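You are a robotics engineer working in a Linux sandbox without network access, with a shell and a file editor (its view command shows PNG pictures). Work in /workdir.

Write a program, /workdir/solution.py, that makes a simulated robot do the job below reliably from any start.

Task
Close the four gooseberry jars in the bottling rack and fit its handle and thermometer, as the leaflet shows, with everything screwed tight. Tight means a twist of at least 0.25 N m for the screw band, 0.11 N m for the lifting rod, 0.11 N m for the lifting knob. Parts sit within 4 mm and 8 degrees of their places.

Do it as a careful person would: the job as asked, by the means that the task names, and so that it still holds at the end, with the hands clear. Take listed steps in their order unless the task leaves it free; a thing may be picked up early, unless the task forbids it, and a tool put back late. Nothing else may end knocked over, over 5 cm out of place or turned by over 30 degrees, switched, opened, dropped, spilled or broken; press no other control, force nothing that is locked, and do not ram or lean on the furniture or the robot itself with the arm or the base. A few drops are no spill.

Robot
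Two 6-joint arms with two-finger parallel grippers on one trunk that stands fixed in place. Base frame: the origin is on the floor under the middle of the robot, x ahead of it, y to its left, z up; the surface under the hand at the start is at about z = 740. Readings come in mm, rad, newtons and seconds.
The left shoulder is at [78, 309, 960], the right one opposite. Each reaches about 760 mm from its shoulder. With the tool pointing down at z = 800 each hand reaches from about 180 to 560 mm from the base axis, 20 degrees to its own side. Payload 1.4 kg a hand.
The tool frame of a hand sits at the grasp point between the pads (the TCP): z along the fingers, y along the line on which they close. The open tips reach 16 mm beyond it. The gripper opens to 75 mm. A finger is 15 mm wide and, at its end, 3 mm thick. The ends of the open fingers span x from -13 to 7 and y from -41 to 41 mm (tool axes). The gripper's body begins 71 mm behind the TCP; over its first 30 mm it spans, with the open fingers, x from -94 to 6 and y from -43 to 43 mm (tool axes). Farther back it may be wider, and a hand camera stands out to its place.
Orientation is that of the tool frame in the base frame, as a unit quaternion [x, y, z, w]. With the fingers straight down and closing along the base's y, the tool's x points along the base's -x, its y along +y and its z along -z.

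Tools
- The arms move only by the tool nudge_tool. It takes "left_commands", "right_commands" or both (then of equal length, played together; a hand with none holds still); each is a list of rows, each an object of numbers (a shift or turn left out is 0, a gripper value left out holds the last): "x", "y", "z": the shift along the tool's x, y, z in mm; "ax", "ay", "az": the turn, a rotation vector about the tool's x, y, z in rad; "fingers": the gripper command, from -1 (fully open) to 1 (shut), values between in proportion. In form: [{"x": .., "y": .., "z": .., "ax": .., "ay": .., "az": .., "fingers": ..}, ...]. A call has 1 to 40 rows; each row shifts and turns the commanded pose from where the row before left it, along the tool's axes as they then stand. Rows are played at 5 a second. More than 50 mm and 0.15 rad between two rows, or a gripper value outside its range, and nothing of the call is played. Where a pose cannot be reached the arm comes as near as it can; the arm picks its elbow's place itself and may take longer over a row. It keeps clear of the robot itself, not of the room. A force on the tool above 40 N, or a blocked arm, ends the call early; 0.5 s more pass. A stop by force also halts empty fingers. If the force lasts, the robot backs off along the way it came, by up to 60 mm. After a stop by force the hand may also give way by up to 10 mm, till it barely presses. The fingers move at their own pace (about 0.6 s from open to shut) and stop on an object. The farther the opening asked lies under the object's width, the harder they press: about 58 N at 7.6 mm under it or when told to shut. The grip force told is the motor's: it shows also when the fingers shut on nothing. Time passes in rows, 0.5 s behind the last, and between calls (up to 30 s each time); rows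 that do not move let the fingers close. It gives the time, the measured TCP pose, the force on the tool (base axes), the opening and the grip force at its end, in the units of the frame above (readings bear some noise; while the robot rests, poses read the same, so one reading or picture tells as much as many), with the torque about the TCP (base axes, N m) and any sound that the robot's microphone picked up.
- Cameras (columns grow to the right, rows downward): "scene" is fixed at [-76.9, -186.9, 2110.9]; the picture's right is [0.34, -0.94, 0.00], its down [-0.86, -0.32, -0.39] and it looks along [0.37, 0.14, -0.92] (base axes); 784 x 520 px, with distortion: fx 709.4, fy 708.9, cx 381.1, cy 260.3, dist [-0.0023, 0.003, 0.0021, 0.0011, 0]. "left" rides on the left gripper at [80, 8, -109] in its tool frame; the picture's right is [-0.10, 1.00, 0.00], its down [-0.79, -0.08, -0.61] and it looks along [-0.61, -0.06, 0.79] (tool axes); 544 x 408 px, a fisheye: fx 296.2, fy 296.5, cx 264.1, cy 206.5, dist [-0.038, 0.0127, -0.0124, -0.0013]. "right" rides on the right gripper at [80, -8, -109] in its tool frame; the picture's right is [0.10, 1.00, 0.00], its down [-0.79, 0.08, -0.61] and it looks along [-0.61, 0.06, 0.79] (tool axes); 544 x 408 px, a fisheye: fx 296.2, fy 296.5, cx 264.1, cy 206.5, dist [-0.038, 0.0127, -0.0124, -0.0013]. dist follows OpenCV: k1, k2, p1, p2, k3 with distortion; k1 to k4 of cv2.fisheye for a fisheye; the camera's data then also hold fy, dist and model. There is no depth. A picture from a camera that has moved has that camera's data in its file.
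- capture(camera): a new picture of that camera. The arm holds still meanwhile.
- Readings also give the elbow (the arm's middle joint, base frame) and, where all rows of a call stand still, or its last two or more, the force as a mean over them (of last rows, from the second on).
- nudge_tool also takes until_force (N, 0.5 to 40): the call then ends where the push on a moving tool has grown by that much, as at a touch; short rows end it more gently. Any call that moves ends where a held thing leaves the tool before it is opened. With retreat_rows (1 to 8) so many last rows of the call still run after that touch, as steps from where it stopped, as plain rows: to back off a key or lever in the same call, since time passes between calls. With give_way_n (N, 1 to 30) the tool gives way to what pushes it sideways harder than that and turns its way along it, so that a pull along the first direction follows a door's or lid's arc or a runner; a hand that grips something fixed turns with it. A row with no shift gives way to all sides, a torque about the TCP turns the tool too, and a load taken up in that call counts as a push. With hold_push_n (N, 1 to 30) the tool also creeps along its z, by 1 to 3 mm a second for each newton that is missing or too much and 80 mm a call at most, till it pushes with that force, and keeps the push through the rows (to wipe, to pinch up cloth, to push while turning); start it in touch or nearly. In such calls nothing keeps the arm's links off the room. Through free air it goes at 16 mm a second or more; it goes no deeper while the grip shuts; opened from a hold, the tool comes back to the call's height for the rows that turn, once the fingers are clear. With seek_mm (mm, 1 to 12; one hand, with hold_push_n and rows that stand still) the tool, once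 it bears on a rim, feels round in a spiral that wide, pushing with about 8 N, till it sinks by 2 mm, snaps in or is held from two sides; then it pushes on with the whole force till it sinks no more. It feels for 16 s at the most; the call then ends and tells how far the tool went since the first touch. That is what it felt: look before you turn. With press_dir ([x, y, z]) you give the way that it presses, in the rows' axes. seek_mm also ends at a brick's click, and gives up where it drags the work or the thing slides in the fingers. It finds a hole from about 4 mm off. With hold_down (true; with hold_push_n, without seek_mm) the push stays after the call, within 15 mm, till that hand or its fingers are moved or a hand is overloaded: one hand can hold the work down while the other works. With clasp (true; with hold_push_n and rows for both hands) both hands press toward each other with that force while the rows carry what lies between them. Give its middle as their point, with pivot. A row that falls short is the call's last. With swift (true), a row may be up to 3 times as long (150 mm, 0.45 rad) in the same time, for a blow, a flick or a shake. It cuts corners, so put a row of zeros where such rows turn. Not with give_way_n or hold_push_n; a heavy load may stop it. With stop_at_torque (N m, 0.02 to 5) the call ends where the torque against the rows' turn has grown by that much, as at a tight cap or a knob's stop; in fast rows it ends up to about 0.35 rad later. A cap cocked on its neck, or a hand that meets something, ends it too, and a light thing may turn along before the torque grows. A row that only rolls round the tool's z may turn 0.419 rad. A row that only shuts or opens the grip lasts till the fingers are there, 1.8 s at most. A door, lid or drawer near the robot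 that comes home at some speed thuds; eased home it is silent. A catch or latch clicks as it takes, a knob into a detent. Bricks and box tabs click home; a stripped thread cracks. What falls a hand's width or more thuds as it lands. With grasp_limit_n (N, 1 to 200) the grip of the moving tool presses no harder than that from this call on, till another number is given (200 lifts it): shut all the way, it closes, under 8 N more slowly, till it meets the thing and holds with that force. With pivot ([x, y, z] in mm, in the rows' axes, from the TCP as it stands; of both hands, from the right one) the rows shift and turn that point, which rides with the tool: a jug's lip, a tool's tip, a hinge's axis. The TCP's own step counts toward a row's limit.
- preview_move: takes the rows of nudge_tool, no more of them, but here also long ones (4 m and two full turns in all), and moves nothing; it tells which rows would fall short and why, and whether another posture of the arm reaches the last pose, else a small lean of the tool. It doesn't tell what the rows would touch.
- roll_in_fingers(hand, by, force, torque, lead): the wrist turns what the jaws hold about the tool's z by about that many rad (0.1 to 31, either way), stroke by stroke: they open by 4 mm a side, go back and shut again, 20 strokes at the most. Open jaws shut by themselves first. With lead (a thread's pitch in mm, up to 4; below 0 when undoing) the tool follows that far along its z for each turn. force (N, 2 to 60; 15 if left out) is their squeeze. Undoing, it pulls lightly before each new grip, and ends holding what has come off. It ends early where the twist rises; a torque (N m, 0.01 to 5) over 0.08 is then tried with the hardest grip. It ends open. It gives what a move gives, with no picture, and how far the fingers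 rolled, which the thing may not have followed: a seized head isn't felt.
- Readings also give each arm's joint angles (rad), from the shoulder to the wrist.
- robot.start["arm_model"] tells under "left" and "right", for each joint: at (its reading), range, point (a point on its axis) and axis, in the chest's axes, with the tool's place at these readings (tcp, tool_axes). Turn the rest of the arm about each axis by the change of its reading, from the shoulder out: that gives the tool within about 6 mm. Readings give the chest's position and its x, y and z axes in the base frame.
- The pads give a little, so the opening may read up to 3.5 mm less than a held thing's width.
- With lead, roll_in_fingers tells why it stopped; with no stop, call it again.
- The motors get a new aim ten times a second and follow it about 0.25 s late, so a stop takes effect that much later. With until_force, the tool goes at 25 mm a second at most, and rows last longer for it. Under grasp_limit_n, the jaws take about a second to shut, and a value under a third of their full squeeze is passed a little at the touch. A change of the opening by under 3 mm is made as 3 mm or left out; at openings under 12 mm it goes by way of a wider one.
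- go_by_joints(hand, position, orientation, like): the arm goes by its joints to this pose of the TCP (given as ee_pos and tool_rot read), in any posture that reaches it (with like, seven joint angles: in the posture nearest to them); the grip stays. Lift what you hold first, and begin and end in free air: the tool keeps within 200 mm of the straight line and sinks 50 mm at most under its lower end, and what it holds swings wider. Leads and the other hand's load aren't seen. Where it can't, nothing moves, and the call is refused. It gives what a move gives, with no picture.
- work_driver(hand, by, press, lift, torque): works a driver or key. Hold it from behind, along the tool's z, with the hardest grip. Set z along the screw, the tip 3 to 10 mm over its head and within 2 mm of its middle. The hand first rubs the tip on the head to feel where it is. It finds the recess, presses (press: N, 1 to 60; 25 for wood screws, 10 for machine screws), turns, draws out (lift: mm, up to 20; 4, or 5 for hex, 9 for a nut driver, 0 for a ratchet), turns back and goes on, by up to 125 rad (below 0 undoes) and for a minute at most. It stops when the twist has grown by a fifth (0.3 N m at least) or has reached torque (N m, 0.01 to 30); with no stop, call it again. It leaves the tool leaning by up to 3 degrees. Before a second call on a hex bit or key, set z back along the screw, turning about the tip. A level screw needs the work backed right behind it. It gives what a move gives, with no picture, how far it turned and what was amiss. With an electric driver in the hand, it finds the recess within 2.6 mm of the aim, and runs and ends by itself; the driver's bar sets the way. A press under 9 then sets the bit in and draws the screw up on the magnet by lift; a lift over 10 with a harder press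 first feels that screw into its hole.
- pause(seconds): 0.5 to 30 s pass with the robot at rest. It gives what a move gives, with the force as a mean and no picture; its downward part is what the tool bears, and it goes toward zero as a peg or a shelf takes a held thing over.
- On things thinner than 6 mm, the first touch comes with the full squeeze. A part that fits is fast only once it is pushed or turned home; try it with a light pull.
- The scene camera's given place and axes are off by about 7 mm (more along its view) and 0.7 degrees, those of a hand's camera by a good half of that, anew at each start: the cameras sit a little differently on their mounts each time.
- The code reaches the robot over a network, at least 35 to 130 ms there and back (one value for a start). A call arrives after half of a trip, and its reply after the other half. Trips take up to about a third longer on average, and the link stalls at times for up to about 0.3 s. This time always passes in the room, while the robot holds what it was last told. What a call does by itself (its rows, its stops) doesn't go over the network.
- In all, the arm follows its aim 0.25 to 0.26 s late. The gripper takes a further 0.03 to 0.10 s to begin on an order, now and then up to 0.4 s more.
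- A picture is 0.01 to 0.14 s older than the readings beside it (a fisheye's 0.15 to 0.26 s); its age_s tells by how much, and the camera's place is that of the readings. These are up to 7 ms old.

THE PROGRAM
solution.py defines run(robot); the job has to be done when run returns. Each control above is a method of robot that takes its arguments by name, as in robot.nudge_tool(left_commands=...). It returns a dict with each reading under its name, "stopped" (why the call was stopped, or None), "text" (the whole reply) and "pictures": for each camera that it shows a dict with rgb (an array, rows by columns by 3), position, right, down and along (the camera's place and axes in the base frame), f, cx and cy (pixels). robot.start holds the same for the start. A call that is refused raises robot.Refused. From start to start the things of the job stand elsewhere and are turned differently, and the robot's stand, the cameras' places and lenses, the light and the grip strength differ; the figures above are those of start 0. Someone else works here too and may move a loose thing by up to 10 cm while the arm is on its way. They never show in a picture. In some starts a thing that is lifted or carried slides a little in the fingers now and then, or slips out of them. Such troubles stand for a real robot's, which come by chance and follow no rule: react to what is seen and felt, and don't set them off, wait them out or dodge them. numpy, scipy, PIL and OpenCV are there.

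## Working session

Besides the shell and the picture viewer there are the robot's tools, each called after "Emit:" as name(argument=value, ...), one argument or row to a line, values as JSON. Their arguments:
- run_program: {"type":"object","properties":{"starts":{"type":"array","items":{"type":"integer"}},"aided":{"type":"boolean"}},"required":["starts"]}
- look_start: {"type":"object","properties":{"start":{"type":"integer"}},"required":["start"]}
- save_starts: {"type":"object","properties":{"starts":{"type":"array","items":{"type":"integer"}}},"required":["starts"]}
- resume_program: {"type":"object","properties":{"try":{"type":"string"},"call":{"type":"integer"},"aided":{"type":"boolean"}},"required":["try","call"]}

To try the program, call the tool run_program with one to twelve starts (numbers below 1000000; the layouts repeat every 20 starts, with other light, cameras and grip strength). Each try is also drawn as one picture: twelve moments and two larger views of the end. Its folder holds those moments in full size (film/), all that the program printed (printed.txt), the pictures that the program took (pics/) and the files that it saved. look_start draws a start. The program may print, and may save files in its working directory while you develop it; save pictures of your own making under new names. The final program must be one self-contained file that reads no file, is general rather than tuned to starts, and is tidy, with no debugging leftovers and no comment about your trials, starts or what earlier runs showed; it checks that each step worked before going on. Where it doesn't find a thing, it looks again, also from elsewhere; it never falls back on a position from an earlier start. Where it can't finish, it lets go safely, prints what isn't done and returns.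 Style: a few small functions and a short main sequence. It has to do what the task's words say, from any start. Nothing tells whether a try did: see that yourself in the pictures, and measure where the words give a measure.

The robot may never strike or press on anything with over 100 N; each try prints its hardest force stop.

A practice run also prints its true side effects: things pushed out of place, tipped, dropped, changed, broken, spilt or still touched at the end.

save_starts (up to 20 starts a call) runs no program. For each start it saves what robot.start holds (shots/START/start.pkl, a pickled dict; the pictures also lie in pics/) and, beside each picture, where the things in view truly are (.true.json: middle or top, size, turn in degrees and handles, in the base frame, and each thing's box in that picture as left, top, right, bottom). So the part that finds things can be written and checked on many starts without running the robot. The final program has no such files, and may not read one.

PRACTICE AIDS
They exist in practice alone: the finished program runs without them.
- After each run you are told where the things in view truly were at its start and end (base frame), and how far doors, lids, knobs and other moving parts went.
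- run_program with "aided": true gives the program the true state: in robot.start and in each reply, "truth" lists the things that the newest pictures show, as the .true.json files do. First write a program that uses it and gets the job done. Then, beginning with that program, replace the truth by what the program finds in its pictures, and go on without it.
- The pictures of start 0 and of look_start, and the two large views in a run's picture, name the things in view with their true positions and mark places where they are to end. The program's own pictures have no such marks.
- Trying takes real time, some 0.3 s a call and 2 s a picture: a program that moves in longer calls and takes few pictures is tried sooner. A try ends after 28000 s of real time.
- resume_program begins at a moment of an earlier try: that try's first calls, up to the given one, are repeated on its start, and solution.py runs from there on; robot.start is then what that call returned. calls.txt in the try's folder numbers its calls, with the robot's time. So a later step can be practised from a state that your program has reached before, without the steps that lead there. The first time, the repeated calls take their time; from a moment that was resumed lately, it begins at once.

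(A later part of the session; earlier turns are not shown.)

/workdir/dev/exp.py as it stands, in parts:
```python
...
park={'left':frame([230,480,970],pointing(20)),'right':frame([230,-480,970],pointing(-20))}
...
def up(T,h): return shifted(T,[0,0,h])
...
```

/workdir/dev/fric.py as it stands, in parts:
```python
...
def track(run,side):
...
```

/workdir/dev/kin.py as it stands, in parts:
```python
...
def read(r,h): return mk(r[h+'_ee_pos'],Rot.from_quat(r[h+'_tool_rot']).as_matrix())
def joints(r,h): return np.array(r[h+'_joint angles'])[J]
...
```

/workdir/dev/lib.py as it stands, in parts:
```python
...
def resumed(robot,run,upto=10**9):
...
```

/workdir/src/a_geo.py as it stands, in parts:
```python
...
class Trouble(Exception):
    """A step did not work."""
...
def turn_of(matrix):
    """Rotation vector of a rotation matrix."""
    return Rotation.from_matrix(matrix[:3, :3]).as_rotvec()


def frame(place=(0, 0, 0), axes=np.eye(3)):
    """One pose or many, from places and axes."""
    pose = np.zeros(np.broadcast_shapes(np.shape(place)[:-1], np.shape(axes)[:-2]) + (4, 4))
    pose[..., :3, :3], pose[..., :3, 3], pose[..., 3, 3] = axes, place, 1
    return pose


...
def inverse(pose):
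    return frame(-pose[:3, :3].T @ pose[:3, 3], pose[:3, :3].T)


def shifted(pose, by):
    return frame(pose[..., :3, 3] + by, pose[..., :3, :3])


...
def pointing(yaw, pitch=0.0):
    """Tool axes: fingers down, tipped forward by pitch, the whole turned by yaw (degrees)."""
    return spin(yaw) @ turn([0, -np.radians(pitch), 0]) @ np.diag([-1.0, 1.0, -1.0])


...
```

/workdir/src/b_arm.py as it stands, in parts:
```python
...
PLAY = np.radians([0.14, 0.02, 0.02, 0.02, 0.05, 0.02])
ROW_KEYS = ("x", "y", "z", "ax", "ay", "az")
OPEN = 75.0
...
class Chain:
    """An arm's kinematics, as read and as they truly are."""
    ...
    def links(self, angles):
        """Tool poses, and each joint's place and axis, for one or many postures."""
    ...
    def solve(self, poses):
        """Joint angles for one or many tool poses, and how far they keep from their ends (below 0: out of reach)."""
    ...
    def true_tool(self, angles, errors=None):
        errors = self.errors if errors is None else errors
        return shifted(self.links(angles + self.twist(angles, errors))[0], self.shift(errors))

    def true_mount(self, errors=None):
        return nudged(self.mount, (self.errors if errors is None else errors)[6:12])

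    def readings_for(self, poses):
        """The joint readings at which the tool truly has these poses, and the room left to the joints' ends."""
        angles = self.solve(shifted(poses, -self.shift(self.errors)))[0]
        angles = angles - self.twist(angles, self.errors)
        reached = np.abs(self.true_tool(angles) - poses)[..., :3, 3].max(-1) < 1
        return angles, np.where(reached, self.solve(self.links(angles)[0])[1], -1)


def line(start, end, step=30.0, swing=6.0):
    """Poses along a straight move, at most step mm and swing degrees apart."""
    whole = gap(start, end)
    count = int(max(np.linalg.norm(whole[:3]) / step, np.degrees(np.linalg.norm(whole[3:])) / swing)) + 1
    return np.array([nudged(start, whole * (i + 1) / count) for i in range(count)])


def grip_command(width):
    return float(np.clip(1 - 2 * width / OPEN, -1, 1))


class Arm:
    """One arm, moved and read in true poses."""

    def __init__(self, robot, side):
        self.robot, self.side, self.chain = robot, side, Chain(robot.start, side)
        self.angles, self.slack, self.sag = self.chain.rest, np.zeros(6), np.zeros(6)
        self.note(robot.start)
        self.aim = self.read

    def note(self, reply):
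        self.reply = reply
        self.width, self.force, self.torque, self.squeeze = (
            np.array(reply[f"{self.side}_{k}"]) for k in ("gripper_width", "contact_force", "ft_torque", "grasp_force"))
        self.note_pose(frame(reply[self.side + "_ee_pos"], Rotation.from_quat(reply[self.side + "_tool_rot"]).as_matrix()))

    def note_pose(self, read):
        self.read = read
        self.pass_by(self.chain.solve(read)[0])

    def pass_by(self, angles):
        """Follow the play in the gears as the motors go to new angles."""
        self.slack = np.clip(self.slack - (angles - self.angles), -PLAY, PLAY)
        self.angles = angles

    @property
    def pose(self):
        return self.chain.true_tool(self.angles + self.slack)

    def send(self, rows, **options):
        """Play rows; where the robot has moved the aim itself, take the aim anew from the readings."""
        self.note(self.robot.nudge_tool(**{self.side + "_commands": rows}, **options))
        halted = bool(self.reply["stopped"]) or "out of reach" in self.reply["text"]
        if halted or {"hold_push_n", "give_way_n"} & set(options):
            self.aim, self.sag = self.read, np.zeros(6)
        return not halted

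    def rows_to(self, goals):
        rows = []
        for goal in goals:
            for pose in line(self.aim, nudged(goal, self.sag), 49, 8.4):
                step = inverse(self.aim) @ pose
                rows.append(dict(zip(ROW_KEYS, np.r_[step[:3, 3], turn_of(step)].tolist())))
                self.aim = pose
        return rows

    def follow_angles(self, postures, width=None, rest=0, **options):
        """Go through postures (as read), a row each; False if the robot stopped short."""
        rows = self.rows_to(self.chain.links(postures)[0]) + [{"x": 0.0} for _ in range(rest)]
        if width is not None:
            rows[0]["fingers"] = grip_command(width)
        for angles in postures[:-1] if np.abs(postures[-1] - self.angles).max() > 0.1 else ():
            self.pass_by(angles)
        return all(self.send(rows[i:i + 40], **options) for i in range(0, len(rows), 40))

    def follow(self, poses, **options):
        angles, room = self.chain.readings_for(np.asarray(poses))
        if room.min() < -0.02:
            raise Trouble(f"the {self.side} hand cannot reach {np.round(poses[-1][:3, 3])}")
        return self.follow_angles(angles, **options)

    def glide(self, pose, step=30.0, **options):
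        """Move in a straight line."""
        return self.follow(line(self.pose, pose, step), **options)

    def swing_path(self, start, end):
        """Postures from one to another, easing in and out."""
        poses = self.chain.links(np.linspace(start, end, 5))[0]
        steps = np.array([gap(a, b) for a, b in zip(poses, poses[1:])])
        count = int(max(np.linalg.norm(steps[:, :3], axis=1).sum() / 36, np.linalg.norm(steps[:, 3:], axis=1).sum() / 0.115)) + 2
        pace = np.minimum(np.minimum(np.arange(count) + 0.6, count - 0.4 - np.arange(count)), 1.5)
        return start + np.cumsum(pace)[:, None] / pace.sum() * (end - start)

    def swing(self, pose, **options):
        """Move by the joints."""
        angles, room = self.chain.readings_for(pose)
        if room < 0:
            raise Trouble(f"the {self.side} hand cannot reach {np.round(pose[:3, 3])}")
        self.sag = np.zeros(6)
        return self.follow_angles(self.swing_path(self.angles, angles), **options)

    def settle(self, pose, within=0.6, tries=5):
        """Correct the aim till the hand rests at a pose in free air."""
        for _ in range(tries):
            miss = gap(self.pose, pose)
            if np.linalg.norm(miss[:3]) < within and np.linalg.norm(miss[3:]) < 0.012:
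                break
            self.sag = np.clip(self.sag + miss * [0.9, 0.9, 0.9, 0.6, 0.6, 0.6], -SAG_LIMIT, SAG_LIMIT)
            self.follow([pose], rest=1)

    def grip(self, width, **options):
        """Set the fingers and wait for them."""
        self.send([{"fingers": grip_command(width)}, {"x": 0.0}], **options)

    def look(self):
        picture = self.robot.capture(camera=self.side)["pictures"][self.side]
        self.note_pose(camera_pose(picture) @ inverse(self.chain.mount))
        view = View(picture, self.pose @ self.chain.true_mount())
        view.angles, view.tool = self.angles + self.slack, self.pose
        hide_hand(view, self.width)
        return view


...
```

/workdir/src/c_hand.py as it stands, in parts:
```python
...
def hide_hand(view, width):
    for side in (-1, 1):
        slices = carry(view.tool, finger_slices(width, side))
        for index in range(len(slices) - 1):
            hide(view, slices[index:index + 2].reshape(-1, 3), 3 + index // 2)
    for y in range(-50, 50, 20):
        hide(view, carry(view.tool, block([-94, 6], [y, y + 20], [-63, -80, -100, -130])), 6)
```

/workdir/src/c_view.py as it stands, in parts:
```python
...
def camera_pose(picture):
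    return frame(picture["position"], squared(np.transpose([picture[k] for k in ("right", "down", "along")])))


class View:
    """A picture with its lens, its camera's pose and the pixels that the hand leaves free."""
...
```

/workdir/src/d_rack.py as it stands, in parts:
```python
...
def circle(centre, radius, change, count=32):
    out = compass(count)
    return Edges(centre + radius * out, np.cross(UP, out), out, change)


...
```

```bash
cd /workdir/dev; cat > /tmp/t.py <<'E'
from fric import *
np.set_printoptions(precision=1,suppress=True,linewidth=200,formatter={'float':lambda x:f'{x:6.1f}'})
T=track('016_start18','left');pa=None
for n,qs,q,prev,F,qa in T[:45]:
    print(f'{n:3d} {len(qs)-1:2d}','cmd',(qs[-1]-qs[0])*1e3,'mov',(qa-(qa if pa is None else pa))*1e3,'err',(qs[-1]-qa)*1e3,'ik-qa',(q-qa)*1e3);pa=qa
E
PYTHONPATH=. python /tmp/t.py
```

```text
Traceback (most recent call last):
  File "/tmp/t.py", line 1, in <module>
    from fric import *
  File "/workdir/dev/fric.py", line 2, in <module>
    from lib import *
  File "/workdir/dev/lib.py", line 4, in <module>
    for _f in sorted(glob.glob('/workdir/src/[a-y]_*.py')): exec(compile(open(_f).read(),_f,'exec'))
                                                            ~~~~^^^^^^^^^^^^^^^^^^^^^^^^^^^^^^^^^^^^
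  File "/workdir/src/a_geo.py", line 3, in <module>
    import cv2
ModuleNotFoundError: No module named 'cv2'
```

```bash
cd /workdir/dev; echo $PYTHONPATH; sed -i '1i import sys;sys.path.insert(0,"/workdir/dev")' /tmp/t.py; python /tmp/t.py
```

```text
  2 13 cmd [1198.6  376.0 -327.1 -223.8    2.7  420.7] mov [   0.0    0.0    0.0    0.0    0.0    0.0] err [   1.0   -2.4   14.3  -18.5    2.2   -2.8] ik-qa [   0.3    0.8   -2.3    1.7    0.5   -0.4]
  3  6 cmd [  -0.0  181.0  327.7 -507.7   -0.0   -0.0] mov [  -4.0  175.0  332.0 -513.0   -1.0   -2.0] err [   5.0    3.5   10.0  -13.2    3.2   -0.8] ik-qa [  -0.4   -0.2   -0.1   -0.4   -1.6   -0.9]
  4  2 cmd [   0.0    0.0    0.0    0.0    0.0    0.0] mov [   0.0    1.0    0.0    1.0    0.0   -2.0] err [   5.0    2.5   10.0  -14.2    3.2    1.2] ik-qa [   0.3    0.4    0.9    0.4   -0.6   -0.2]
  5  2 cmd [   2.2    3.1    6.9  -11.5    2.5    0.9] mov [   2.0    2.0    3.0  -10.0    0.0    0.0] err [   5.2    3.7   13.9  -15.7    5.7    2.1] ik-qa [   0.4   -0.0    2.5   -1.7    1.2    1.2]
  6  2 cmd [   2.3    0.5    4.9   -3.7    1.8    0.6] mov [   2.0    0.0   11.0   -7.0    1.0    2.0] err [   5.5    4.1    7.8  -12.4    6.5    0.7] ik-qa [  -0.7    0.1    0.3   -1.6   -0.3   -1.8]
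  7  2 cmd [   2.3    0.7   -3.6    3.5    1.8    0.7] mov [   3.0    2.0    0.0    0.0    7.0    2.0] err [   4.8    2.8    4.2   -8.9    1.3   -0.5] ik-qa [   0.7    0.0   -0.6   -0.6    1.2   -0.1]
  8  2 cmd [   0.2   -0.7   -4.1    4.0   -3.0   -1.0] mov [   2.0    2.0    0.0    0.0    0.0    0.0] err [   3.0    0.1    0.2   -4.9   -1.7   -1.6] ik-qa [  -0.1   -1.5   -0.4   -1.3    1.5    1.0]
  9  2 cmd [  -0.9   -1.0   -4.2    4.1   -3.2   -2.0] mov [   0.0   -2.0   -2.0    2.0   -3.0   -2.0] err [   2.1    1.1   -2.1   -2.8   -2.0   -1.6] ik-qa [   0.4    0.9   -2.0    1.0   -0.2    0.1]
 10  4 cmd [   0.0   44.1   20.1  -64.0    0.0    0.0] mov [  -3.0   43.0   12.0  -60.0   -2.0    0.0] err [   5.1    2.2    6.1   -6.8    0.0   -1.6] ik-qa [  -1.5    0.2    1.2   -1.1    0.3   -0.8]
 11  2 cmd [  -1.6   -0.8    5.6   -3.4   -0.7   -0.6] mov [   1.0    2.0    5.0   -9.0    0.0    0.0] err [   2.5   -0.5    6.7   -1.2   -0.6   -2.2] ik-qa [  -0.0    0.3    0.4    1.6    0.6   -0.3]
 12  2 cmd [  -1.7   -2.7    1.9    2.2   -0.7   -0.7] mov [   0.0    0.0    6.0    2.0    0.0    0.0] err [   0.8   -3.3    2.6   -1.0   -1.3   -2.9] ik-qa [  -0.0   -1.2   -0.3    0.2    1.6   -0.3]
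 13  2 cmd [  -1.7   -0.9   -4.6    4.3   -0.7   -0.7] mov [  -1.0    0.0    0.0    2.0    0.0   -2.0] err [   0.1   -4.2   -2.0    1.2   -2.0   -1.6] ik-qa [  -1.1   -0.4   -0.8   -0.2    0.7   -0.3]
 14  2 cmd [  -1.7   -0.6   -5.2    3.7   -0.6    0.2] mov [  -2.0    0.0   -9.0    7.0    0.0   -2.0] err [   0.5   -4.8    1.8   -2.0   -2.6    0.6] ik-qa [   0.5   -0.8    0.4   -1.0    1.1    1.2]
 15  2 cmd [   0.0    0.0    0.0    0.0    0.0    0.0] mov [   0.0    0.0   -4.0    3.0    0.0    0.0] err [   0.5   -4.8    5.8   -5.0   -2.6    0.6] ik-qa [   0.3   -0.7    2.7   -2.3    0.9   -0.9]
 16  5 cmd [ -53.3 -150.3  253.5 -101.3   -9.3  -52.5] mov [ -54.0 -152.0  247.0  -96.0   -8.0  -52.0] err [   1.2   -3.1   12.3  -10.3   -4.0    0.1] ik-qa [   0.9   -0.5   -0.0    0.5    0.9    0.3]
 18  2 cmd [   0.0    0.0    0.0    0.0    0.0    0.0] mov [  -2.0   -1.0    0.0    0.0   -2.0    0.0] err [   3.2   -2.1   12.3  -10.3   -2.0    0.1] ik-qa [  -0.2    0.1    0.6   -0.6   -1.4   -0.4]
 19  3 cmd [   0.0  -92.7  -47.2  139.4   -0.0    0.0] mov [   2.0  -82.0  -41.0  135.0    0.0    0.0] err [   1.2  -12.8    6.1   -5.9   -2.0    0.1] ik-qa [  -0.3   -1.0   -0.7    0.3   -1.2    0.0]
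 21  2 cmd [   0.0    0.0    0.0    0.0    0.0    0.0] mov [   0.0   -4.0    0.0    0.0    0.0    0.0] err [   1.2   -8.8    6.1   -5.9   -2.0    0.1] ik-qa [  -0.6   -0.3   -0.1   -1.0   -0.5   -0.4]
 22  5 cmd [  -1.5 -163.5 -308.6  477.3   -1.5   -2.7] mov [   3.0 -159.0 -314.0  480.0    0.0    4.0] err [  -3.3  -13.3   11.6   -8.6   -3.5   -6.6] ik-qa [   0.3   -0.4    0.3   -0.4   -1.5   -2.2]
 23  3 cmd [ -42.4  135.9 -175.2   34.1   -3.3  -38.4] mov [ -40.0  129.0 -173.0   31.0   -4.0  -35.0] err [  -5.7   -6.4    9.3   -5.5   -2.7  -10.0] ik-qa [  -1.3   -1.2    2.0   -0.3   -0.3   -0.8]
 24  5 cmd [  -0.0  101.6  254.0 -355.1   -0.0   -0.0] mov [   2.0   95.0  255.0 -351.0    0.0    1.0] err [  -7.7    0.2    8.4   -9.5   -2.7  -11.0] ik-qa [  -0.8   -1.6    1.4   -0.2    0.5    0.6]
 26  4 cmd [  -8.0   -2.9  217.5 -213.1   -1.4   -7.9] mov [  -9.0    1.0  218.0 -221.0    0.0   -7.0] err [  -6.7   -3.7    7.9   -1.6   -4.1  -11.9] ik-qa [   0.4    1.4    0.0    0.4    1.0   -0.2]
 28  2 cmd [ -11.5   61.2   34.6  -95.2   -3.8  -13.6] mov [  -9.0   62.0   32.0  -88.0   -3.0   -8.0] err [  -9.2   -4.5   10.4   -8.8   -4.9  -17.5] ik-qa [  -0.7   -1.3   -0.4    1.0   -0.3    0.0]
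 29  2 cmd [  -1.0  -27.9   -7.2   33.7   -1.3   -3.9] mov [  -3.0  -16.0   -2.0   21.0    0.0  -11.0] err [  -7.2  -16.5    5.3    3.9   -6.3  -10.4] ik-qa [  -1.5   -1.8    2.4   -2.2   -2.2   -2.4]
 30  2 cmd [   2.6  -12.6   -9.5   19.5    0.2    5.5] mov [   0.0  -12.0   -3.0   21.0    0.0    0.0] err [  -4.6  -17.0   -1.2    2.4   -6.0   -4.9] ik-qa [  -0.3    0.3   -1.7    2.0   -1.0   -1.3]
 31  2 cmd [   2.6   -1.5   -6.8    0.5    0.3    5.2] mov [  -2.0   -4.0   -9.0    4.0   -4.0    0.0] err [   0.0  -14.5    1.0   -1.1   -1.7    0.3] ik-qa [   0.8   -1.5    2.2   -1.5    0.4    0.0]
 32  2 cmd [   2.4    1.2    1.5   -4.3    1.1    4.2] mov [   2.0   -2.0   -4.0    2.0    0.0    5.0] err [   0.4  -11.3    6.4   -7.4   -0.6   -0.5] ik-qa [  -0.7    1.3    0.6   -0.8    1.1   -0.7]
 33  3 cmd [  -0.0   15.1    6.2  -21.3   -0.0   -0.0] mov [   0.0    4.0    4.0  -20.0    2.0   -1.0] err [   0.4   -0.2    8.7   -8.7   -2.6    0.5] ik-qa [   0.3   -1.0    0.5   -0.3    1.2    0.7]
 34  3 cmd [  -0.0   10.3    3.9  -14.1   -0.0   -0.0] mov [   0.0    5.0    5.0  -14.0    0.0    1.0] err [   0.4    5.1    7.5   -8.9   -2.6   -0.5] ik-qa [   0.9    0.8   -0.2    0.3   -0.6   -1.5]
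 35  3 cmd [  -0.0    5.2    1.8   -7.0   -0.0   -0.0] mov [   0.0    7.0    2.0   -8.0    0.0   -1.0] err [   0.4    3.3    7.4   -7.9   -2.6    0.5] ik-qa [  -0.1    0.9   -1.4    2.5   -0.8    0.5]
 36  3 cmd [  -0.0    5.3    1.8   -7.0   -0.0   -0.0] mov [   0.0    7.0    5.0   -9.0    0.0    0.0] err [   0.4    1.6    4.1   -5.9   -2.6    0.5] ik-qa [  -0.3   -1.6    0.9   -0.4   -0.9    0.3]
 37  3 cmd [  -0.0    5.3    1.7   -7.0   -0.0   -0.0] mov [   2.0    0.0    0.0   -3.0    0.0    1.0] err [  -1.6    6.9    5.9   -9.9   -2.6   -0.5] ik-qa [  -1.0    0.2    0.4    1.2   -0.6    0.6]
 38  3 cmd [  -0.0    5.3    1.7   -7.0   -0.0   -0.0] mov [  -2.0    7.0    2.0   -7.0    0.0    0.0] err [   0.4    5.3    5.5   -9.9   -2.6   -0.5] ik-qa [   0.1    0.0   -0.8   -1.3   -0.5   -0.3]
 40  2 cmd [   0.0    0.0    0.0    0.0    0.0    0.0] mov [   2.0    2.0    2.0   -2.0    0.0    2.0] err [  -1.6    3.3    3.5   -7.9   -2.6   -2.5] ik-qa [  -0.2   -0.4   -0.1   -1.4    1.7    1.1]
 42  7 cmd [   0.0 -111.9  -53.3  164.6    0.0    0.0] mov [  -4.0  -98.0  -49.0  159.0   -2.0    0.0] err [   2.4  -10.6   -0.8   -2.3   -0.6   -2.5] ik-qa [   0.0   -0.6   -1.9    0.3   -0.4    0.2]
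```

```bash
cd /workdir; python - <<'E'
s=open('src/b_arm.py').read()
a=s.index('class Arm:')
s=s[:a]+'''class Arm:
    """One arm, moved and read in true poses. Its aim leads the joints by their sag and their drag."""

    def __init__(self, robot, side):
        self.robot, self.side, self.chain = robot, side, Chain(robot.start, side)
        self.angles, self.slack, self.sag, self.way = self.chain.rest, np.zeros(6), np.zeros(6), np.zeros(6)
        self.note(robot.start)
        self.aim = self.read

    def note(self, reply):
        self.reply = reply
        self.width, self.force, self.torque, self.squeeze = (
            np.array(reply[f"{self.side}_{k}"]) for k in ("gripper_width", "contact_force", "ft_torque", "grasp_force"))
        self.note_pose(frame(reply[self.side + "_ee_pos"], Rotation.from_quat(reply[self.side + "_tool_rot"]).as_matrix()))

    def note_pose(self, read):
        self.read = read
        self.pass_by(self.chain.solve(read)[0])

    def pass_by(self, angles):
        """Follow the play in the gears as the motors go to new angles."""
        self.slack = np.clip(self.slack - (angles - self.angles), -PLAY, PLAY)
        self.angles = angles

    @property
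    def pose(self):
        return self.chain.true_tool(self.angles + self.slack)

    def send(self, rows, **options):
        """Play rows; where the robot has moved the aim itself, take the aim anew from the readings."""
        self.note(self.robot.nudge_tool(**{self.side + "_commands": rows}, **options))
        halted = bool(self.reply["stopped"]) or "out of reach" in self.reply["text"]
        if halted or {"hold_push_n", "give_way_n"} & set(options):
            self.aim = self.read
        return not halted

    def rows_to(self, goals):
        rows = []
        for goal in goals:
            for pose in line(self.aim, goal, 49, 8.4):
                step = inverse(self.aim) @ pose
                rows.append(dict(zip(ROW_KEYS, np.r_[step[:3, 3], turn_of(step)].tolist())))
                self.aim = pose
        return rows

    def follow_angles(self, postures, width=None, rest=0, **options):
        """Go through postures, a row each; False if the robot stopped short."""
        aims = []
        for last, posture in zip([self.angles + self.slack, *postures], postures):
            self.way = np.where(np.abs(posture - last) > STILL, np.sign(posture - last), self.way)
            aims.append(posture + self.sag + self.way * (DRAG + PLAY))
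        rows = self.rows_to(self.chain.links(np.array(aims))[0]) + [{"x": 0.0} for _ in range(rest)]
        if width is not None:
            rows[0]["fingers"] = grip_command(width)
        for angles in postures[:-1] if np.abs(postures[-1] - self.angles).max() > 0.1 else ():
            self.pass_by(angles)
        return all(self.send(rows[i:i + 40], **options) for i in range(0, len(rows), 40))

    def postures(self, poses):
        angles, room = self.chain.readings_for(np.asarray(poses))
        if room.min() < -0.02:
            raise Trouble(f"the {self.side} hand cannot reach {np.round(poses[-1][:3, 3])}")
        return angles

    def follow(self, poses, **options):
        return self.follow_angles(self.postures(poses), **options)

    def glide(self, pose, step=30.0, **options):
        """Move in a straight line."""
        return self.follow(line(self.pose, pose, step), **options)

    def swing_path(self, start, end):
        """Postures from one to another, easing in and out."""
        poses = self.chain.links(np.linspace(start, end, 5))[0]
        steps = np.array([gap(a, b) for a, b in zip(poses, poses[1:])])
        count = int(max(np.linalg.norm(steps[:, :3], axis=1).sum() / 36, np.linalg.norm(steps[:, 3:], axis=1).sum() / 0.115)) + 2
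        pace = np.minimum(np.minimum(np.arange(count) + 0.6, count - 0.4 - np.arange(count)), 1.5)
        return start + np.cumsum(pace)[:, None] / pace.sum() * (end - start)

    def swing(self, pose, **options):
        """Move by the joints."""
        return self.follow_angles(self.swing_path(self.angles, self.postures([pose])[0]), **options)

    def trim(self):
        """In free air: learn the sag from how far the joints trail their aim."""
        self.sag = np.clip(self.chain.solve(self.aim)[0] - self.angles - self.way * DRAG - (self.way * PLAY + self.slack), -0.03, 0.03)

    def settle(self, pose, within=0.5, tries=5):
        """Correct the aim till the hand rests at a pose in free air; small errors of the wrist are left to the big joints."""
        for _ in range(tries):
            miss = gap(self.pose, pose)
            if np.linalg.norm(miss[:3]) < within and np.linalg.norm(miss[3:]) < 0.015:
                break
            self.trim()
            now = self.angles + self.slack
            tool, places, lines = self.chain.links(now)
            sweep = np.cross(lines, tool[:3, 3] - places).T
            move = self.postures([pose])[0] - now
            spared = np.where(np.abs(move[3:]) < 0.006, move[3:], 0)
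            self.follow_angles([now + move + np.r_[np.linalg.solve(sweep[:, :3], sweep[:, 3:] @ spared), -spared]], rest=1)

    def grip(self, width, **options):
        """Set the fingers and wait for them."""
        self.send([{"fingers": grip_command(width)}, {"x": 0.0}], **options)

    def look(self):
        picture = self.robot.capture(camera=self.side)["pictures"][self.side]
        self.note_pose(camera_pose(picture) @ inverse(self.chain.mount))
        view = View(picture, self.pose @ self.chain.true_mount())
        view.angles, view.tool = self.angles + self.slack, self.pose
        hide_hand(view, self.width)
        return view
'''
s=s.replace('ROW_KEYS =','DRAG = np.array([3, 5.5, 4, 3, 2.5, 2.5]) * 1e-3\nSTILL = np.array([0.7, 0.7, 1, 4, 4, 4]) * 1e-3\nROW_KEYS =')
open('src/b_arm.py','w').write(s)
E
cat > solution.py <<'E'
import sys;sys.path.insert(0,'/workdir/dev')
from exp import *
def run(robot):
    robot,A,log=resumed(robot,'006_start18');rng=np.random.default_rng(0)
    for side,s in(('left',1),('right',-1)):
      a=A[side]
      for i in range(5):
        G=frame([rng.uniform(300,520),s*rng.uniform(50,300),905],pointing(rng.uniform(-60,60),15))
        a.swing(up(G,30),rest=1);out=[gap(up(G,30),a.pose)[:3].round(1)]
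        for h in(15,15,15,15,8,4,2,0,0,0):
            a.settle(up(G,h),0.3,1);out.append(gap(up(G,h),a.pose)[:3].round(1))
        print(side,' '.join(str(o).replace(' ',',') for o in out).replace(',,',',').replace('[,','[').replace(',]',']'),(a.sag*1e3).round(0))
      a.swing(park[side])
E
```

```text
(no output)
```

Emit:
resume_program(
  try="006_start18",
  call=63,
  aided=true,
)

```text
start 18: the program ran to its end; ended at 300 s after 113 calls; force stops 0; side effects: none; picture: runs/017_start18/film.png
truly, at the start (base frame, mm): bottling rack middle [467.0, -28.0, 765.0], turned -88.0 degrees; gooseberry jar middle [308.0, -170.0, 781.0], turned 126.0 degrees; rubber ring middle [335.0, 135.0, 764.0], turned -90.0 degrees; glass lid middle [329.0, 376.0, 751.0], turned 54.0 degrees; gooseberry jar middle [449.0, -213.0, 786.0], turned 1.0 degrees; rubber ring middle [410.0, 135.0, 764.0], turned -90.0 degrees; glass lid middle [410.0, 210.0, 761.0], turned -90.0 degrees; gooseberry jar middle [621.0, -414.0, 776.0], turned 101.0 degrees; rubber ring middle [485.0, 135.0, 764.0], turned -90.0 degrees; glass lid middle [485.0, 210.0, 761.0], turned -90.0 degrees; gooseberry jar middle [627.0, -257.0, 782.0], turned 138.0 degrees; rubber ring middle [560.0, 135.0, 764.0], turned -90.0 degrees; glass lid middle [604.0, 34.0, 751.0], turned -110.0 degrees; bottling thermometer middle [560.0, 285.0, 821.0], turned -90.0 degrees; screw band middle [299.0, -315.0, 760.0], turned -4.0 degrees; screw band middle [410.0, -342.0, 760.0], turned -89.0 degrees
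truly, at the end (base frame, mm): bottling rack middle [467.0, -28.0, 765.0], turned -88.0 degrees; gooseberry jar middle [308.0, -170.0, 781.0], turned 126.0 degrees; rubber ring middle [335.0, 135.0, 764.0], turned -90.0 degrees; glass lid middle [329.0, 376.0, 751.0], turned 54.0 degrees; gooseberry jar middle [449.0, -213.0, 786.0], turned 1.0 degrees; rubber ring middle [410.0, 135.0, 764.0], turned -90.0 degrees; glass lid middle [410.0, 210.0, 761.0], turned -90.0 degrees; gooseberry jar middle [621.0, -414.0, 776.0], turned 101.0 degrees; rubber ring middle [485.0, 135.0, 764.0], turned -90.0 degrees; glass lid middle [485.0, 210.0, 761.0], turned -90.0 degrees; gooseberry jar middle [627.0, -257.0, 782.0], turned 138.0 degrees; rubber ring middle [560.0, 135.0, 764.0], turned -90.0 degrees; glass lid middle [604.0, 34.0, 751.0], turned -110.0 degrees; bottling thermometer middle [560.0, 285.0, 821.0], turned -90.0 degrees; screw band middle [299.0, -315.0, 760.0], turned -4.0 degrees; screw band middle [410.0, -342.0, 760.0], turned -89.0 degrees
resume keys ['stopped', 'text', 'clock', 'chest position', 'chest axes', 'truth', 'pictures', 'arm_model']
left [3.5,2.2,1.9] [-2.8,0.5,-1.9] [0.3,-0.7,0.] [0.5,-0.8,0.3] [0.2,-0.6,-0.1] [-1.,-0.1,0.2] [0.,-0.4,-0.7] [-0.7,0.1,-1.1] [2.4,-0.5,0.2] [-0.8,0.6,-1.6] [-1.5,-0.3,1.8] [  4. -22.  24. -14.   2.   2.]
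left [-1.7,-0.1,0.5] [-0.5,0.3,-2.8] [-0.3,0.,,0.5] [-0.3,-0.,,0.4] [-0.3,-0.,,0.4] [-0.,-0.,-0.5] [-0.6,-0.,-0.4] [0.6,-0.3,1.3] [-1.8,-0.3,-2.] [0.8,-0.3,1.4] [0.4,-0.1,0.6] [-0. -5.  7. -6. -3. -5.]
left [-0.3,1.4,-0.1] [0.1,-2.2,-0.5] [0.2,0.4,-1.3] [-0.5,-0.6,0.6] [0.1,1.5,0.5] [-0.4,-0.4,0.] [-0.3,-0.2,-0.2] [1.6,0.2,0.7] [-1.7,0.8,-0.9] [-0.1,-0.6,0.2] [0.,-0.1,0.4] [ 3. -4.  5. -4.  0. -1.]
left [1.,0.8,1.3] [-0.6,-0.,-1.4] [1.,-0.6,1.2] [-0.8,-0.4,-1.3] [0.4,-0.3,1.9] [-2.4,0.8,-4.6] [2.8,-1.3,2.4] [-2.7,-0.2,-3.2] [2.7,-0.,,3.6] [-1.1,0.4,-1.3] [0.4,0.2,-0.4] [ 2. -3. -2.  4. -1.  1.]
left [0.4,0.2,-2.8] [1.4,-0.9,3.] [0.,-0.4,4.4] [0.1,-0.5,-0.7] [0.1,-0.4,-0.6] [-1.1,0.2,-0.9] [-1.1,0.2,-0.5] [0.1,-0.4,-0.7] [0.1,-0.4,0.6] [0.1,-0.4,0.6] [-0.2,-0.3,0.4] [  1. -11.   8.  -3.  -2.  -2.]
right [-1.1,-1.1,0.6] [-0.7,0.4,-0.6] [0.3,0.1,-0.1] [0.3,-0.2,1.5] [-0.7,0.8,-1.1] [1.2,-0.4,0.5] [-1.6,-0.,-1.4] [-0.3,0.1,0.3] [0.4,0.4,0.9] [-0.4,-0.7,-1.5] [-0.2,0.8,0.7] [  3.   9. -12.   4.   4.   4.]
right [1.4,1.3,2.3] [-0.8,-1.4,-0.1] [-0.4,-0.1,-0.9] [0.2,0.4,-0.7] [-0.8,-1.3,-1.3] [0.5,0.4,1.8] [0.5,0.6,-0.9] [-0.1,-0.5,0.1] [1.3,0.5,-0.3] [0.7,0.8,0.3] [-0.3,0.1,0.1] [ 1.  6. -7.  6.  1.  8.]
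right [-0.5,-0.7,0.8] [-2.4,0.3,-1.6] [0.3,0.,-0.9] [0.8,-0.2,1.] [0.3,1.3,0.8] [0.5,-0.9,0.6] [-0.4,0.9,-0.3] [0.6,-0.3,-0.4] [0.2,-0.3,-0.5] [-0.4,1.4,0.9] [-0.,-1.7,-1.5] [ -2.  10. -10.   8.   4.   4.]
right [-1.,-2.7,-0.9] [0.9,-0.2,0.5] [0.,,0.3,-1.] [0.,-0.8,-1.1] [-0.6,-0.2,0.2] [-0.3,1.9,1.7] [0.1,-1.2,-0.2] [-0.5,0.3,0.3] [-1.6,-0.2,-2.4] [0.7,0.5,2.2] [-0.9,-1.8,-1.2] [ -2.  14. -17.   6.   1.   3.]
right [1.5,-1.3,2.5] [-1.2,-0.9,-3.6] [2.,1.,3.1] [-1.,,0.4,0.9] [-1.4,-0.6,-2.7] [0.1,-0.3,0.2] [0.4,-0.3,1.] [-1.1,-0.5,-2.4] [1.3,1.,-0.] [0.6,-0.6,-0.2] [0.3,0.7,-0.1] [  3.   8. -12.   9.   1.  -0.]
```

```bash
cd /workdir/dev; cat > /tmp/t.py <<'E'
import sys;sys.path.insert(0,"/workdir/dev")
from fric import *
import matplotlib
E
python -c "import matplotlib" ; cat > /tmp/t.py <<'E'
import sys;sys.path.insert(0,"/workdir/dev")
from fric import *
im=np.full((600,1500,3),255,np.uint8)
for si,side in enumerate(('left','right')):
  T=track('017_start18',side)
  for j in range(5):
    c=np.array([150+300*j,150+300*si]);cv2.line(im,(c[0]-140,c[1]),(c[0]+140,c[1]),(200,200,200));cv2.line(im,(c[0],c[1]-140),(c[0],c[1]+140),(200,200,200));cv2.line(im,(c[0]-140,c[1]+140),(c[0]+140,c[1]-140),(200,200,200))
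    way=0;X=[]
    for n,qs,q,prev,F,qa in T:
        d=(qs[-1]-qs[0])[j]*1e3;m=(q-prev)[j]*1e3
        if abs(d)<28:
            rev=np.sign(d)!=way
            cv2.circle(im,(int(c[0]+5*d),int(c[1]-5*m)),3,(0,0,255) if rev else (255,0,0),-1);X.append((d,m,rev))
        if abs(d)>1: way=np.sign(d)
    X=np.array(X);r=X[:,2]>0
    for nm,k in(('rev',r),('same',~r)):
        A=np.c_[X[k,0],np.sign(X[k,0])];p=np.linalg.lstsq(A,X[k,1],rcond=None)[0];print(side,j,nm,p,np.std(X[k,1]-A@p).round(1),k.sum())
cv2.imwrite('/tmp/m.png',im)
E
python /tmp/t.py
```

```text
left 0 rev [ 0.65 -0.97] 2.5 31
left 0 same [1.18 0.1 ] 1.5 20
left 1 rev [ 0.61 -4.71] 3.2 27
left 1 same [1.43 0.77] 4.0 21
left 2 rev [ 1.   -2.47] 7.4 21
left 2 same [1.16 1.39] 4.7 19
left 3 rev [ 1.05 -0.88] 5.5 13
left 3 same [1.15 0.56] 4.9 30
left 4 rev [ 0.97 -0.14] 2.0 32
left 4 same [48.43 -1.34] 1.4 18
right 0 rev [ 0.77 -1.57] 1.8 39
right 0 same [0.54 2.11] 1.8 11
right 1 rev [ 0.51 -2.77] 3.6 24
right 1 same [ 1.37 -0.79] 3.1 25
right 2 rev [ 0.49 -0.85] 4.4 17
right 2 same [0.83 1.54] 4.6 28
right 3 rev [ 0.8  -0.75] 2.9 10
right 3 same [0.86 1.63] 3.7 32
right 4 rev [ 0.49 -0.55] 2.2 36
right 4 same [1.04 0.94] 1.4 14Traceback (most recent call last):
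  File "<string>", line 1, in <module>
    import matplotlib
ModuleNotFoundError: No module named 'matplotlib'
```

View /tmp/m.png

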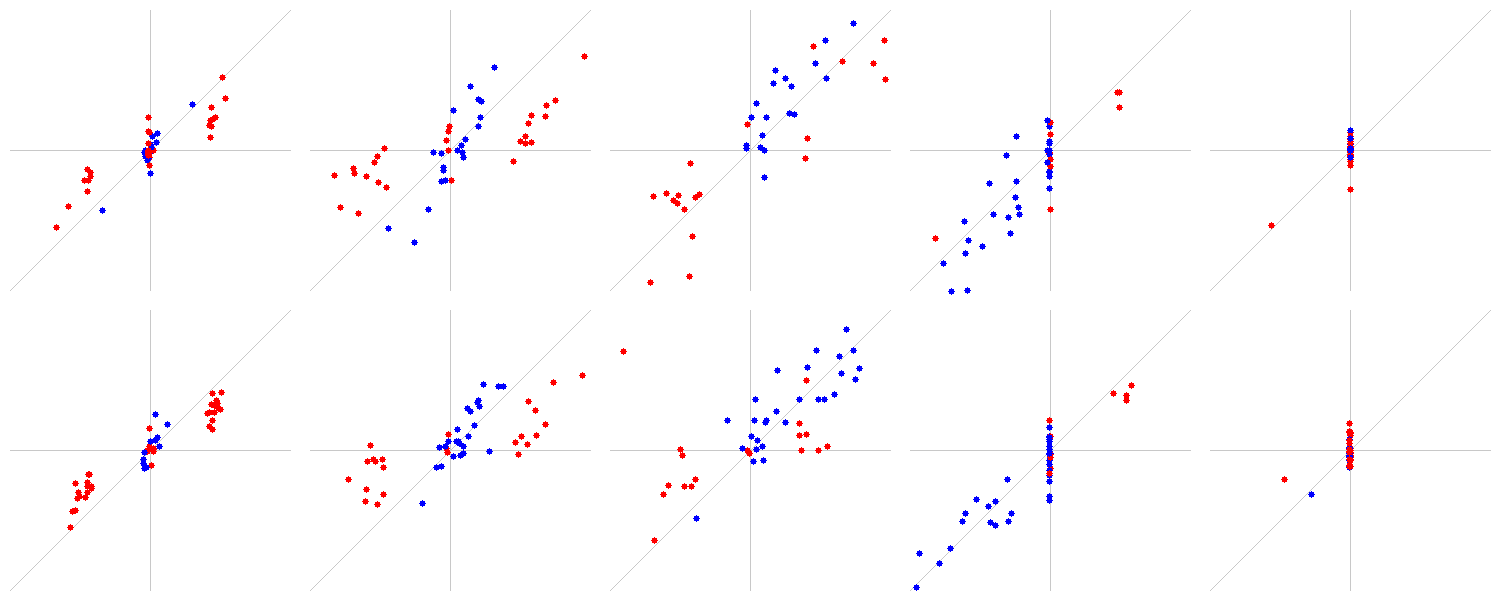

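```bash
cd /workdir; cat > solution.py <<'E'
import sys;sys.path.insert(0,'/workdir/dev')
from exp import *
def run(robot):
    robot,A,log=resumed(robot,'006_start18');rng=np.random.default_rng(0)
    a=A['left'];G=frame([450,100,905],pointing(0,15));a.swing(up(G,30),rest=1)
    f=lambda:','.join(f'{x:.1f}' for x in (a.read-a.aim)[:3,3])
    for d in([0,0,-20],[0,0,-2],[0,0,-2],[0,0,4],[0,0,2],[0,0,2],[0,0,20],[0,10,0],[0,1,0],[0,1,0],[0,-4,0],[10,0,0],[1,0,0],[-4,0,0]):
        a.send(a.rows_to([shifted(a.aim,d)]));out=[f()]
        for i in range(3): a.note(robot.pause(seconds=.5));out.append(f())
        for i in range(2): a.send([{'x':0.}]);out.append(f())
        print(d,'  '.join(out))
E
```

```text
(no output)
```

Emit:
resume_program(
  try="006_start18",
  call=63,
)

```text
start 18: the program ran to its end; ended at 244 s after 86 calls; force stops 0; side effects: none; picture: runs/018_start18/film.png
truly, at the start (base frame, mm): bottling rack middle [467.0, -28.0, 765.0], turned -88.0 degrees; gooseberry jar middle [308.0, -170.0, 781.0], turned 126.0 degrees; rubber ring middle [335.0, 135.0, 764.0], turned -90.0 degrees; glass lid middle [329.0, 376.0, 751.0], turned 54.0 degrees; gooseberry jar middle [449.0, -213.0, 786.0], turned 1.0 degrees; rubber ring middle [410.0, 135.0, 764.0], turned -90.0 degrees; glass lid middle [410.0, 210.0, 761.0], turned -90.0 degrees; gooseberry jar middle [621.0, -414.0, 776.0], turned 101.0 degrees; rubber ring middle [485.0, 135.0, 764.0], turned -90.0 degrees; glass lid middle [485.0, 210.0, 761.0], turned -90.0 degrees; gooseberry jar middle [627.0, -257.0, 782.0], turned 138.0 degrees; rubber ring middle [560.0, 135.0, 764.0], turned -90.0 degrees; glass lid middle [604.0, 34.0, 751.0], turned -110.0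 degrees; bottling thermometer middle [560.0, 285.0, 821.0], turned -90.0 degrees; screw band middle [299.0, -315.0, 760.0], turned -4.0 degrees; screw band middle [410.0, -342.0, 760.0], turned -89.0 degrees
truly, at the end (base frame, mm): bottling rack middle [467.0, -28.0, 765.0], turned -88.0 degrees; gooseberry jar middle [308.0, -170.0, 781.0], turned 126.0 degrees; rubber ring middle [335.0, 135.0, 764.0], turned -90.0 degrees; glass lid middle [329.0, 376.0, 751.0], turned 54.0 degrees; gooseberry jar middle [449.0, -213.0, 786.0], turned 1.0 degrees; rubber ring middle [410.0, 135.0, 764.0], turned -90.0 degrees; glass lid middle [410.0, 210.0, 761.0], turned -90.0 degrees; gooseberry jar middle [621.0, -414.0, 776.0], turned 101.0 degrees; rubber ring middle [485.0, 135.0, 764.0], turned -90.0 degrees; glass lid middle [485.0, 210.0, 761.0], turned -90.0 degrees; gooseberry jar middle [627.0, -257.0, 782.0], turned 138.0 degrees; rubber ring middle [560.0, 135.0, 764.0], turned -90.0 degrees; glass lid middle [604.0, 34.0, 751.0], turned -110.0 degrees; bottling thermometer middle [560.0, 285.0, 821.0], turned -90.0 degrees; screw band middle [299.0, -315.0, 760.0], turned -4.0 degrees; screw band middle [410.0, -342.0, 760.0], turned -89.0 degrees
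resume keys ['stopped', 'text', 'clock', 'chest position', 'chest axes', 'pictures', 'arm_model']
[0, 0, -20] 2.2,2.0,5.7  2.3,1.7,4.8  2.3,1.7,4.8  2.2,1.7,4.7  2.2,1.7,4.7  2.2,1.7,4.7
[0, 0, -2] 3.0,1.0,4.8  3.1,1.2,4.7  3.1,1.2,4.7  3.0,1.2,4.7  3.0,1.2,4.6  3.0,1.2,4.6
[0, 0, -2] 1.8,1.2,3.2  1.8,1.3,3.1  1.8,1.2,3.1  1.7,1.2,3.1  1.7,1.2,3.1  1.7,1.2,3.1
[0, 0, 4] 0.4,1.2,-0.2  0.5,1.2,-0.3  0.5,1.2,-0.3  0.5,1.1,-0.2  0.6,1.1,-0.2  0.6,1.1,-0.2
[0, 0, 2] 1.2,1.3,-0.8  1.2,1.1,-0.9  1.2,1.1,-0.9  1.2,1.1,-0.8  1.2,1.0,-0.8  1.2,1.0,-0.8
[0, 0, 2] 1.3,1.1,-0.8  1.4,1.2,-0.9  1.5,1.2,-0.8  1.5,1.2,-0.8  1.5,1.2,-0.8  1.5,1.1,-0.8
[0, 0, 20] 0.3,1.2,-3.2  0.4,1.3,-3.3  0.4,1.3,-3.3  0.4,1.3,-3.2  0.5,1.3,-3.2  0.5,1.3,-3.2
[0, 10, 0] -0.2,-0.7,-2.5  -0.2,-0.7,-2.9  -0.2,-0.6,-2.9  -0.1,-0.6,-2.9  -0.1,-0.5,-2.8  -0.1,-0.5,-2.8
[0, 1, 0] 0.5,0.6,-2.7  0.5,0.6,-2.7  0.5,0.6,-2.7  0.5,0.6,-2.7  0.5,0.6,-2.7  0.5,0.7,-2.7
[0, 1, 0] 0.5,-0.3,-2.7  0.5,-0.3,-2.7  0.5,-0.2,-2.7  0.5,-0.2,-2.7  0.5,-0.2,-2.6  0.5,-0.2,-2.6
[0, -4, 0] 0.1,1.6,-2.1  0.2,1.9,-1.9  0.2,1.8,-1.9  0.3,1.8,-1.8  0.3,1.8,-1.8  0.3,1.8,-1.8
[10, 0, 0] 0.6,-0.7,0.6  0.6,-0.8,0.7  0.7,-0.7,0.7  0.7,-0.7,0.7  0.8,-0.7,0.7  0.8,-0.6,0.7
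[1, 0, 0] 0.5,-0.3,1.4  0.5,-0.3,1.5  0.5,-0.3,1.5  0.6,-0.2,1.5  0.6,-0.2,1.5  0.6,-0.2,1.5
[-4, 0, 0] 1.2,0.5,-2.8  1.2,0.6,-3.0  1.2,0.6,-3.0  1.2,0.6,-3.0  1.2,0.6,-2.9  1.1,0.6,-2.9
```

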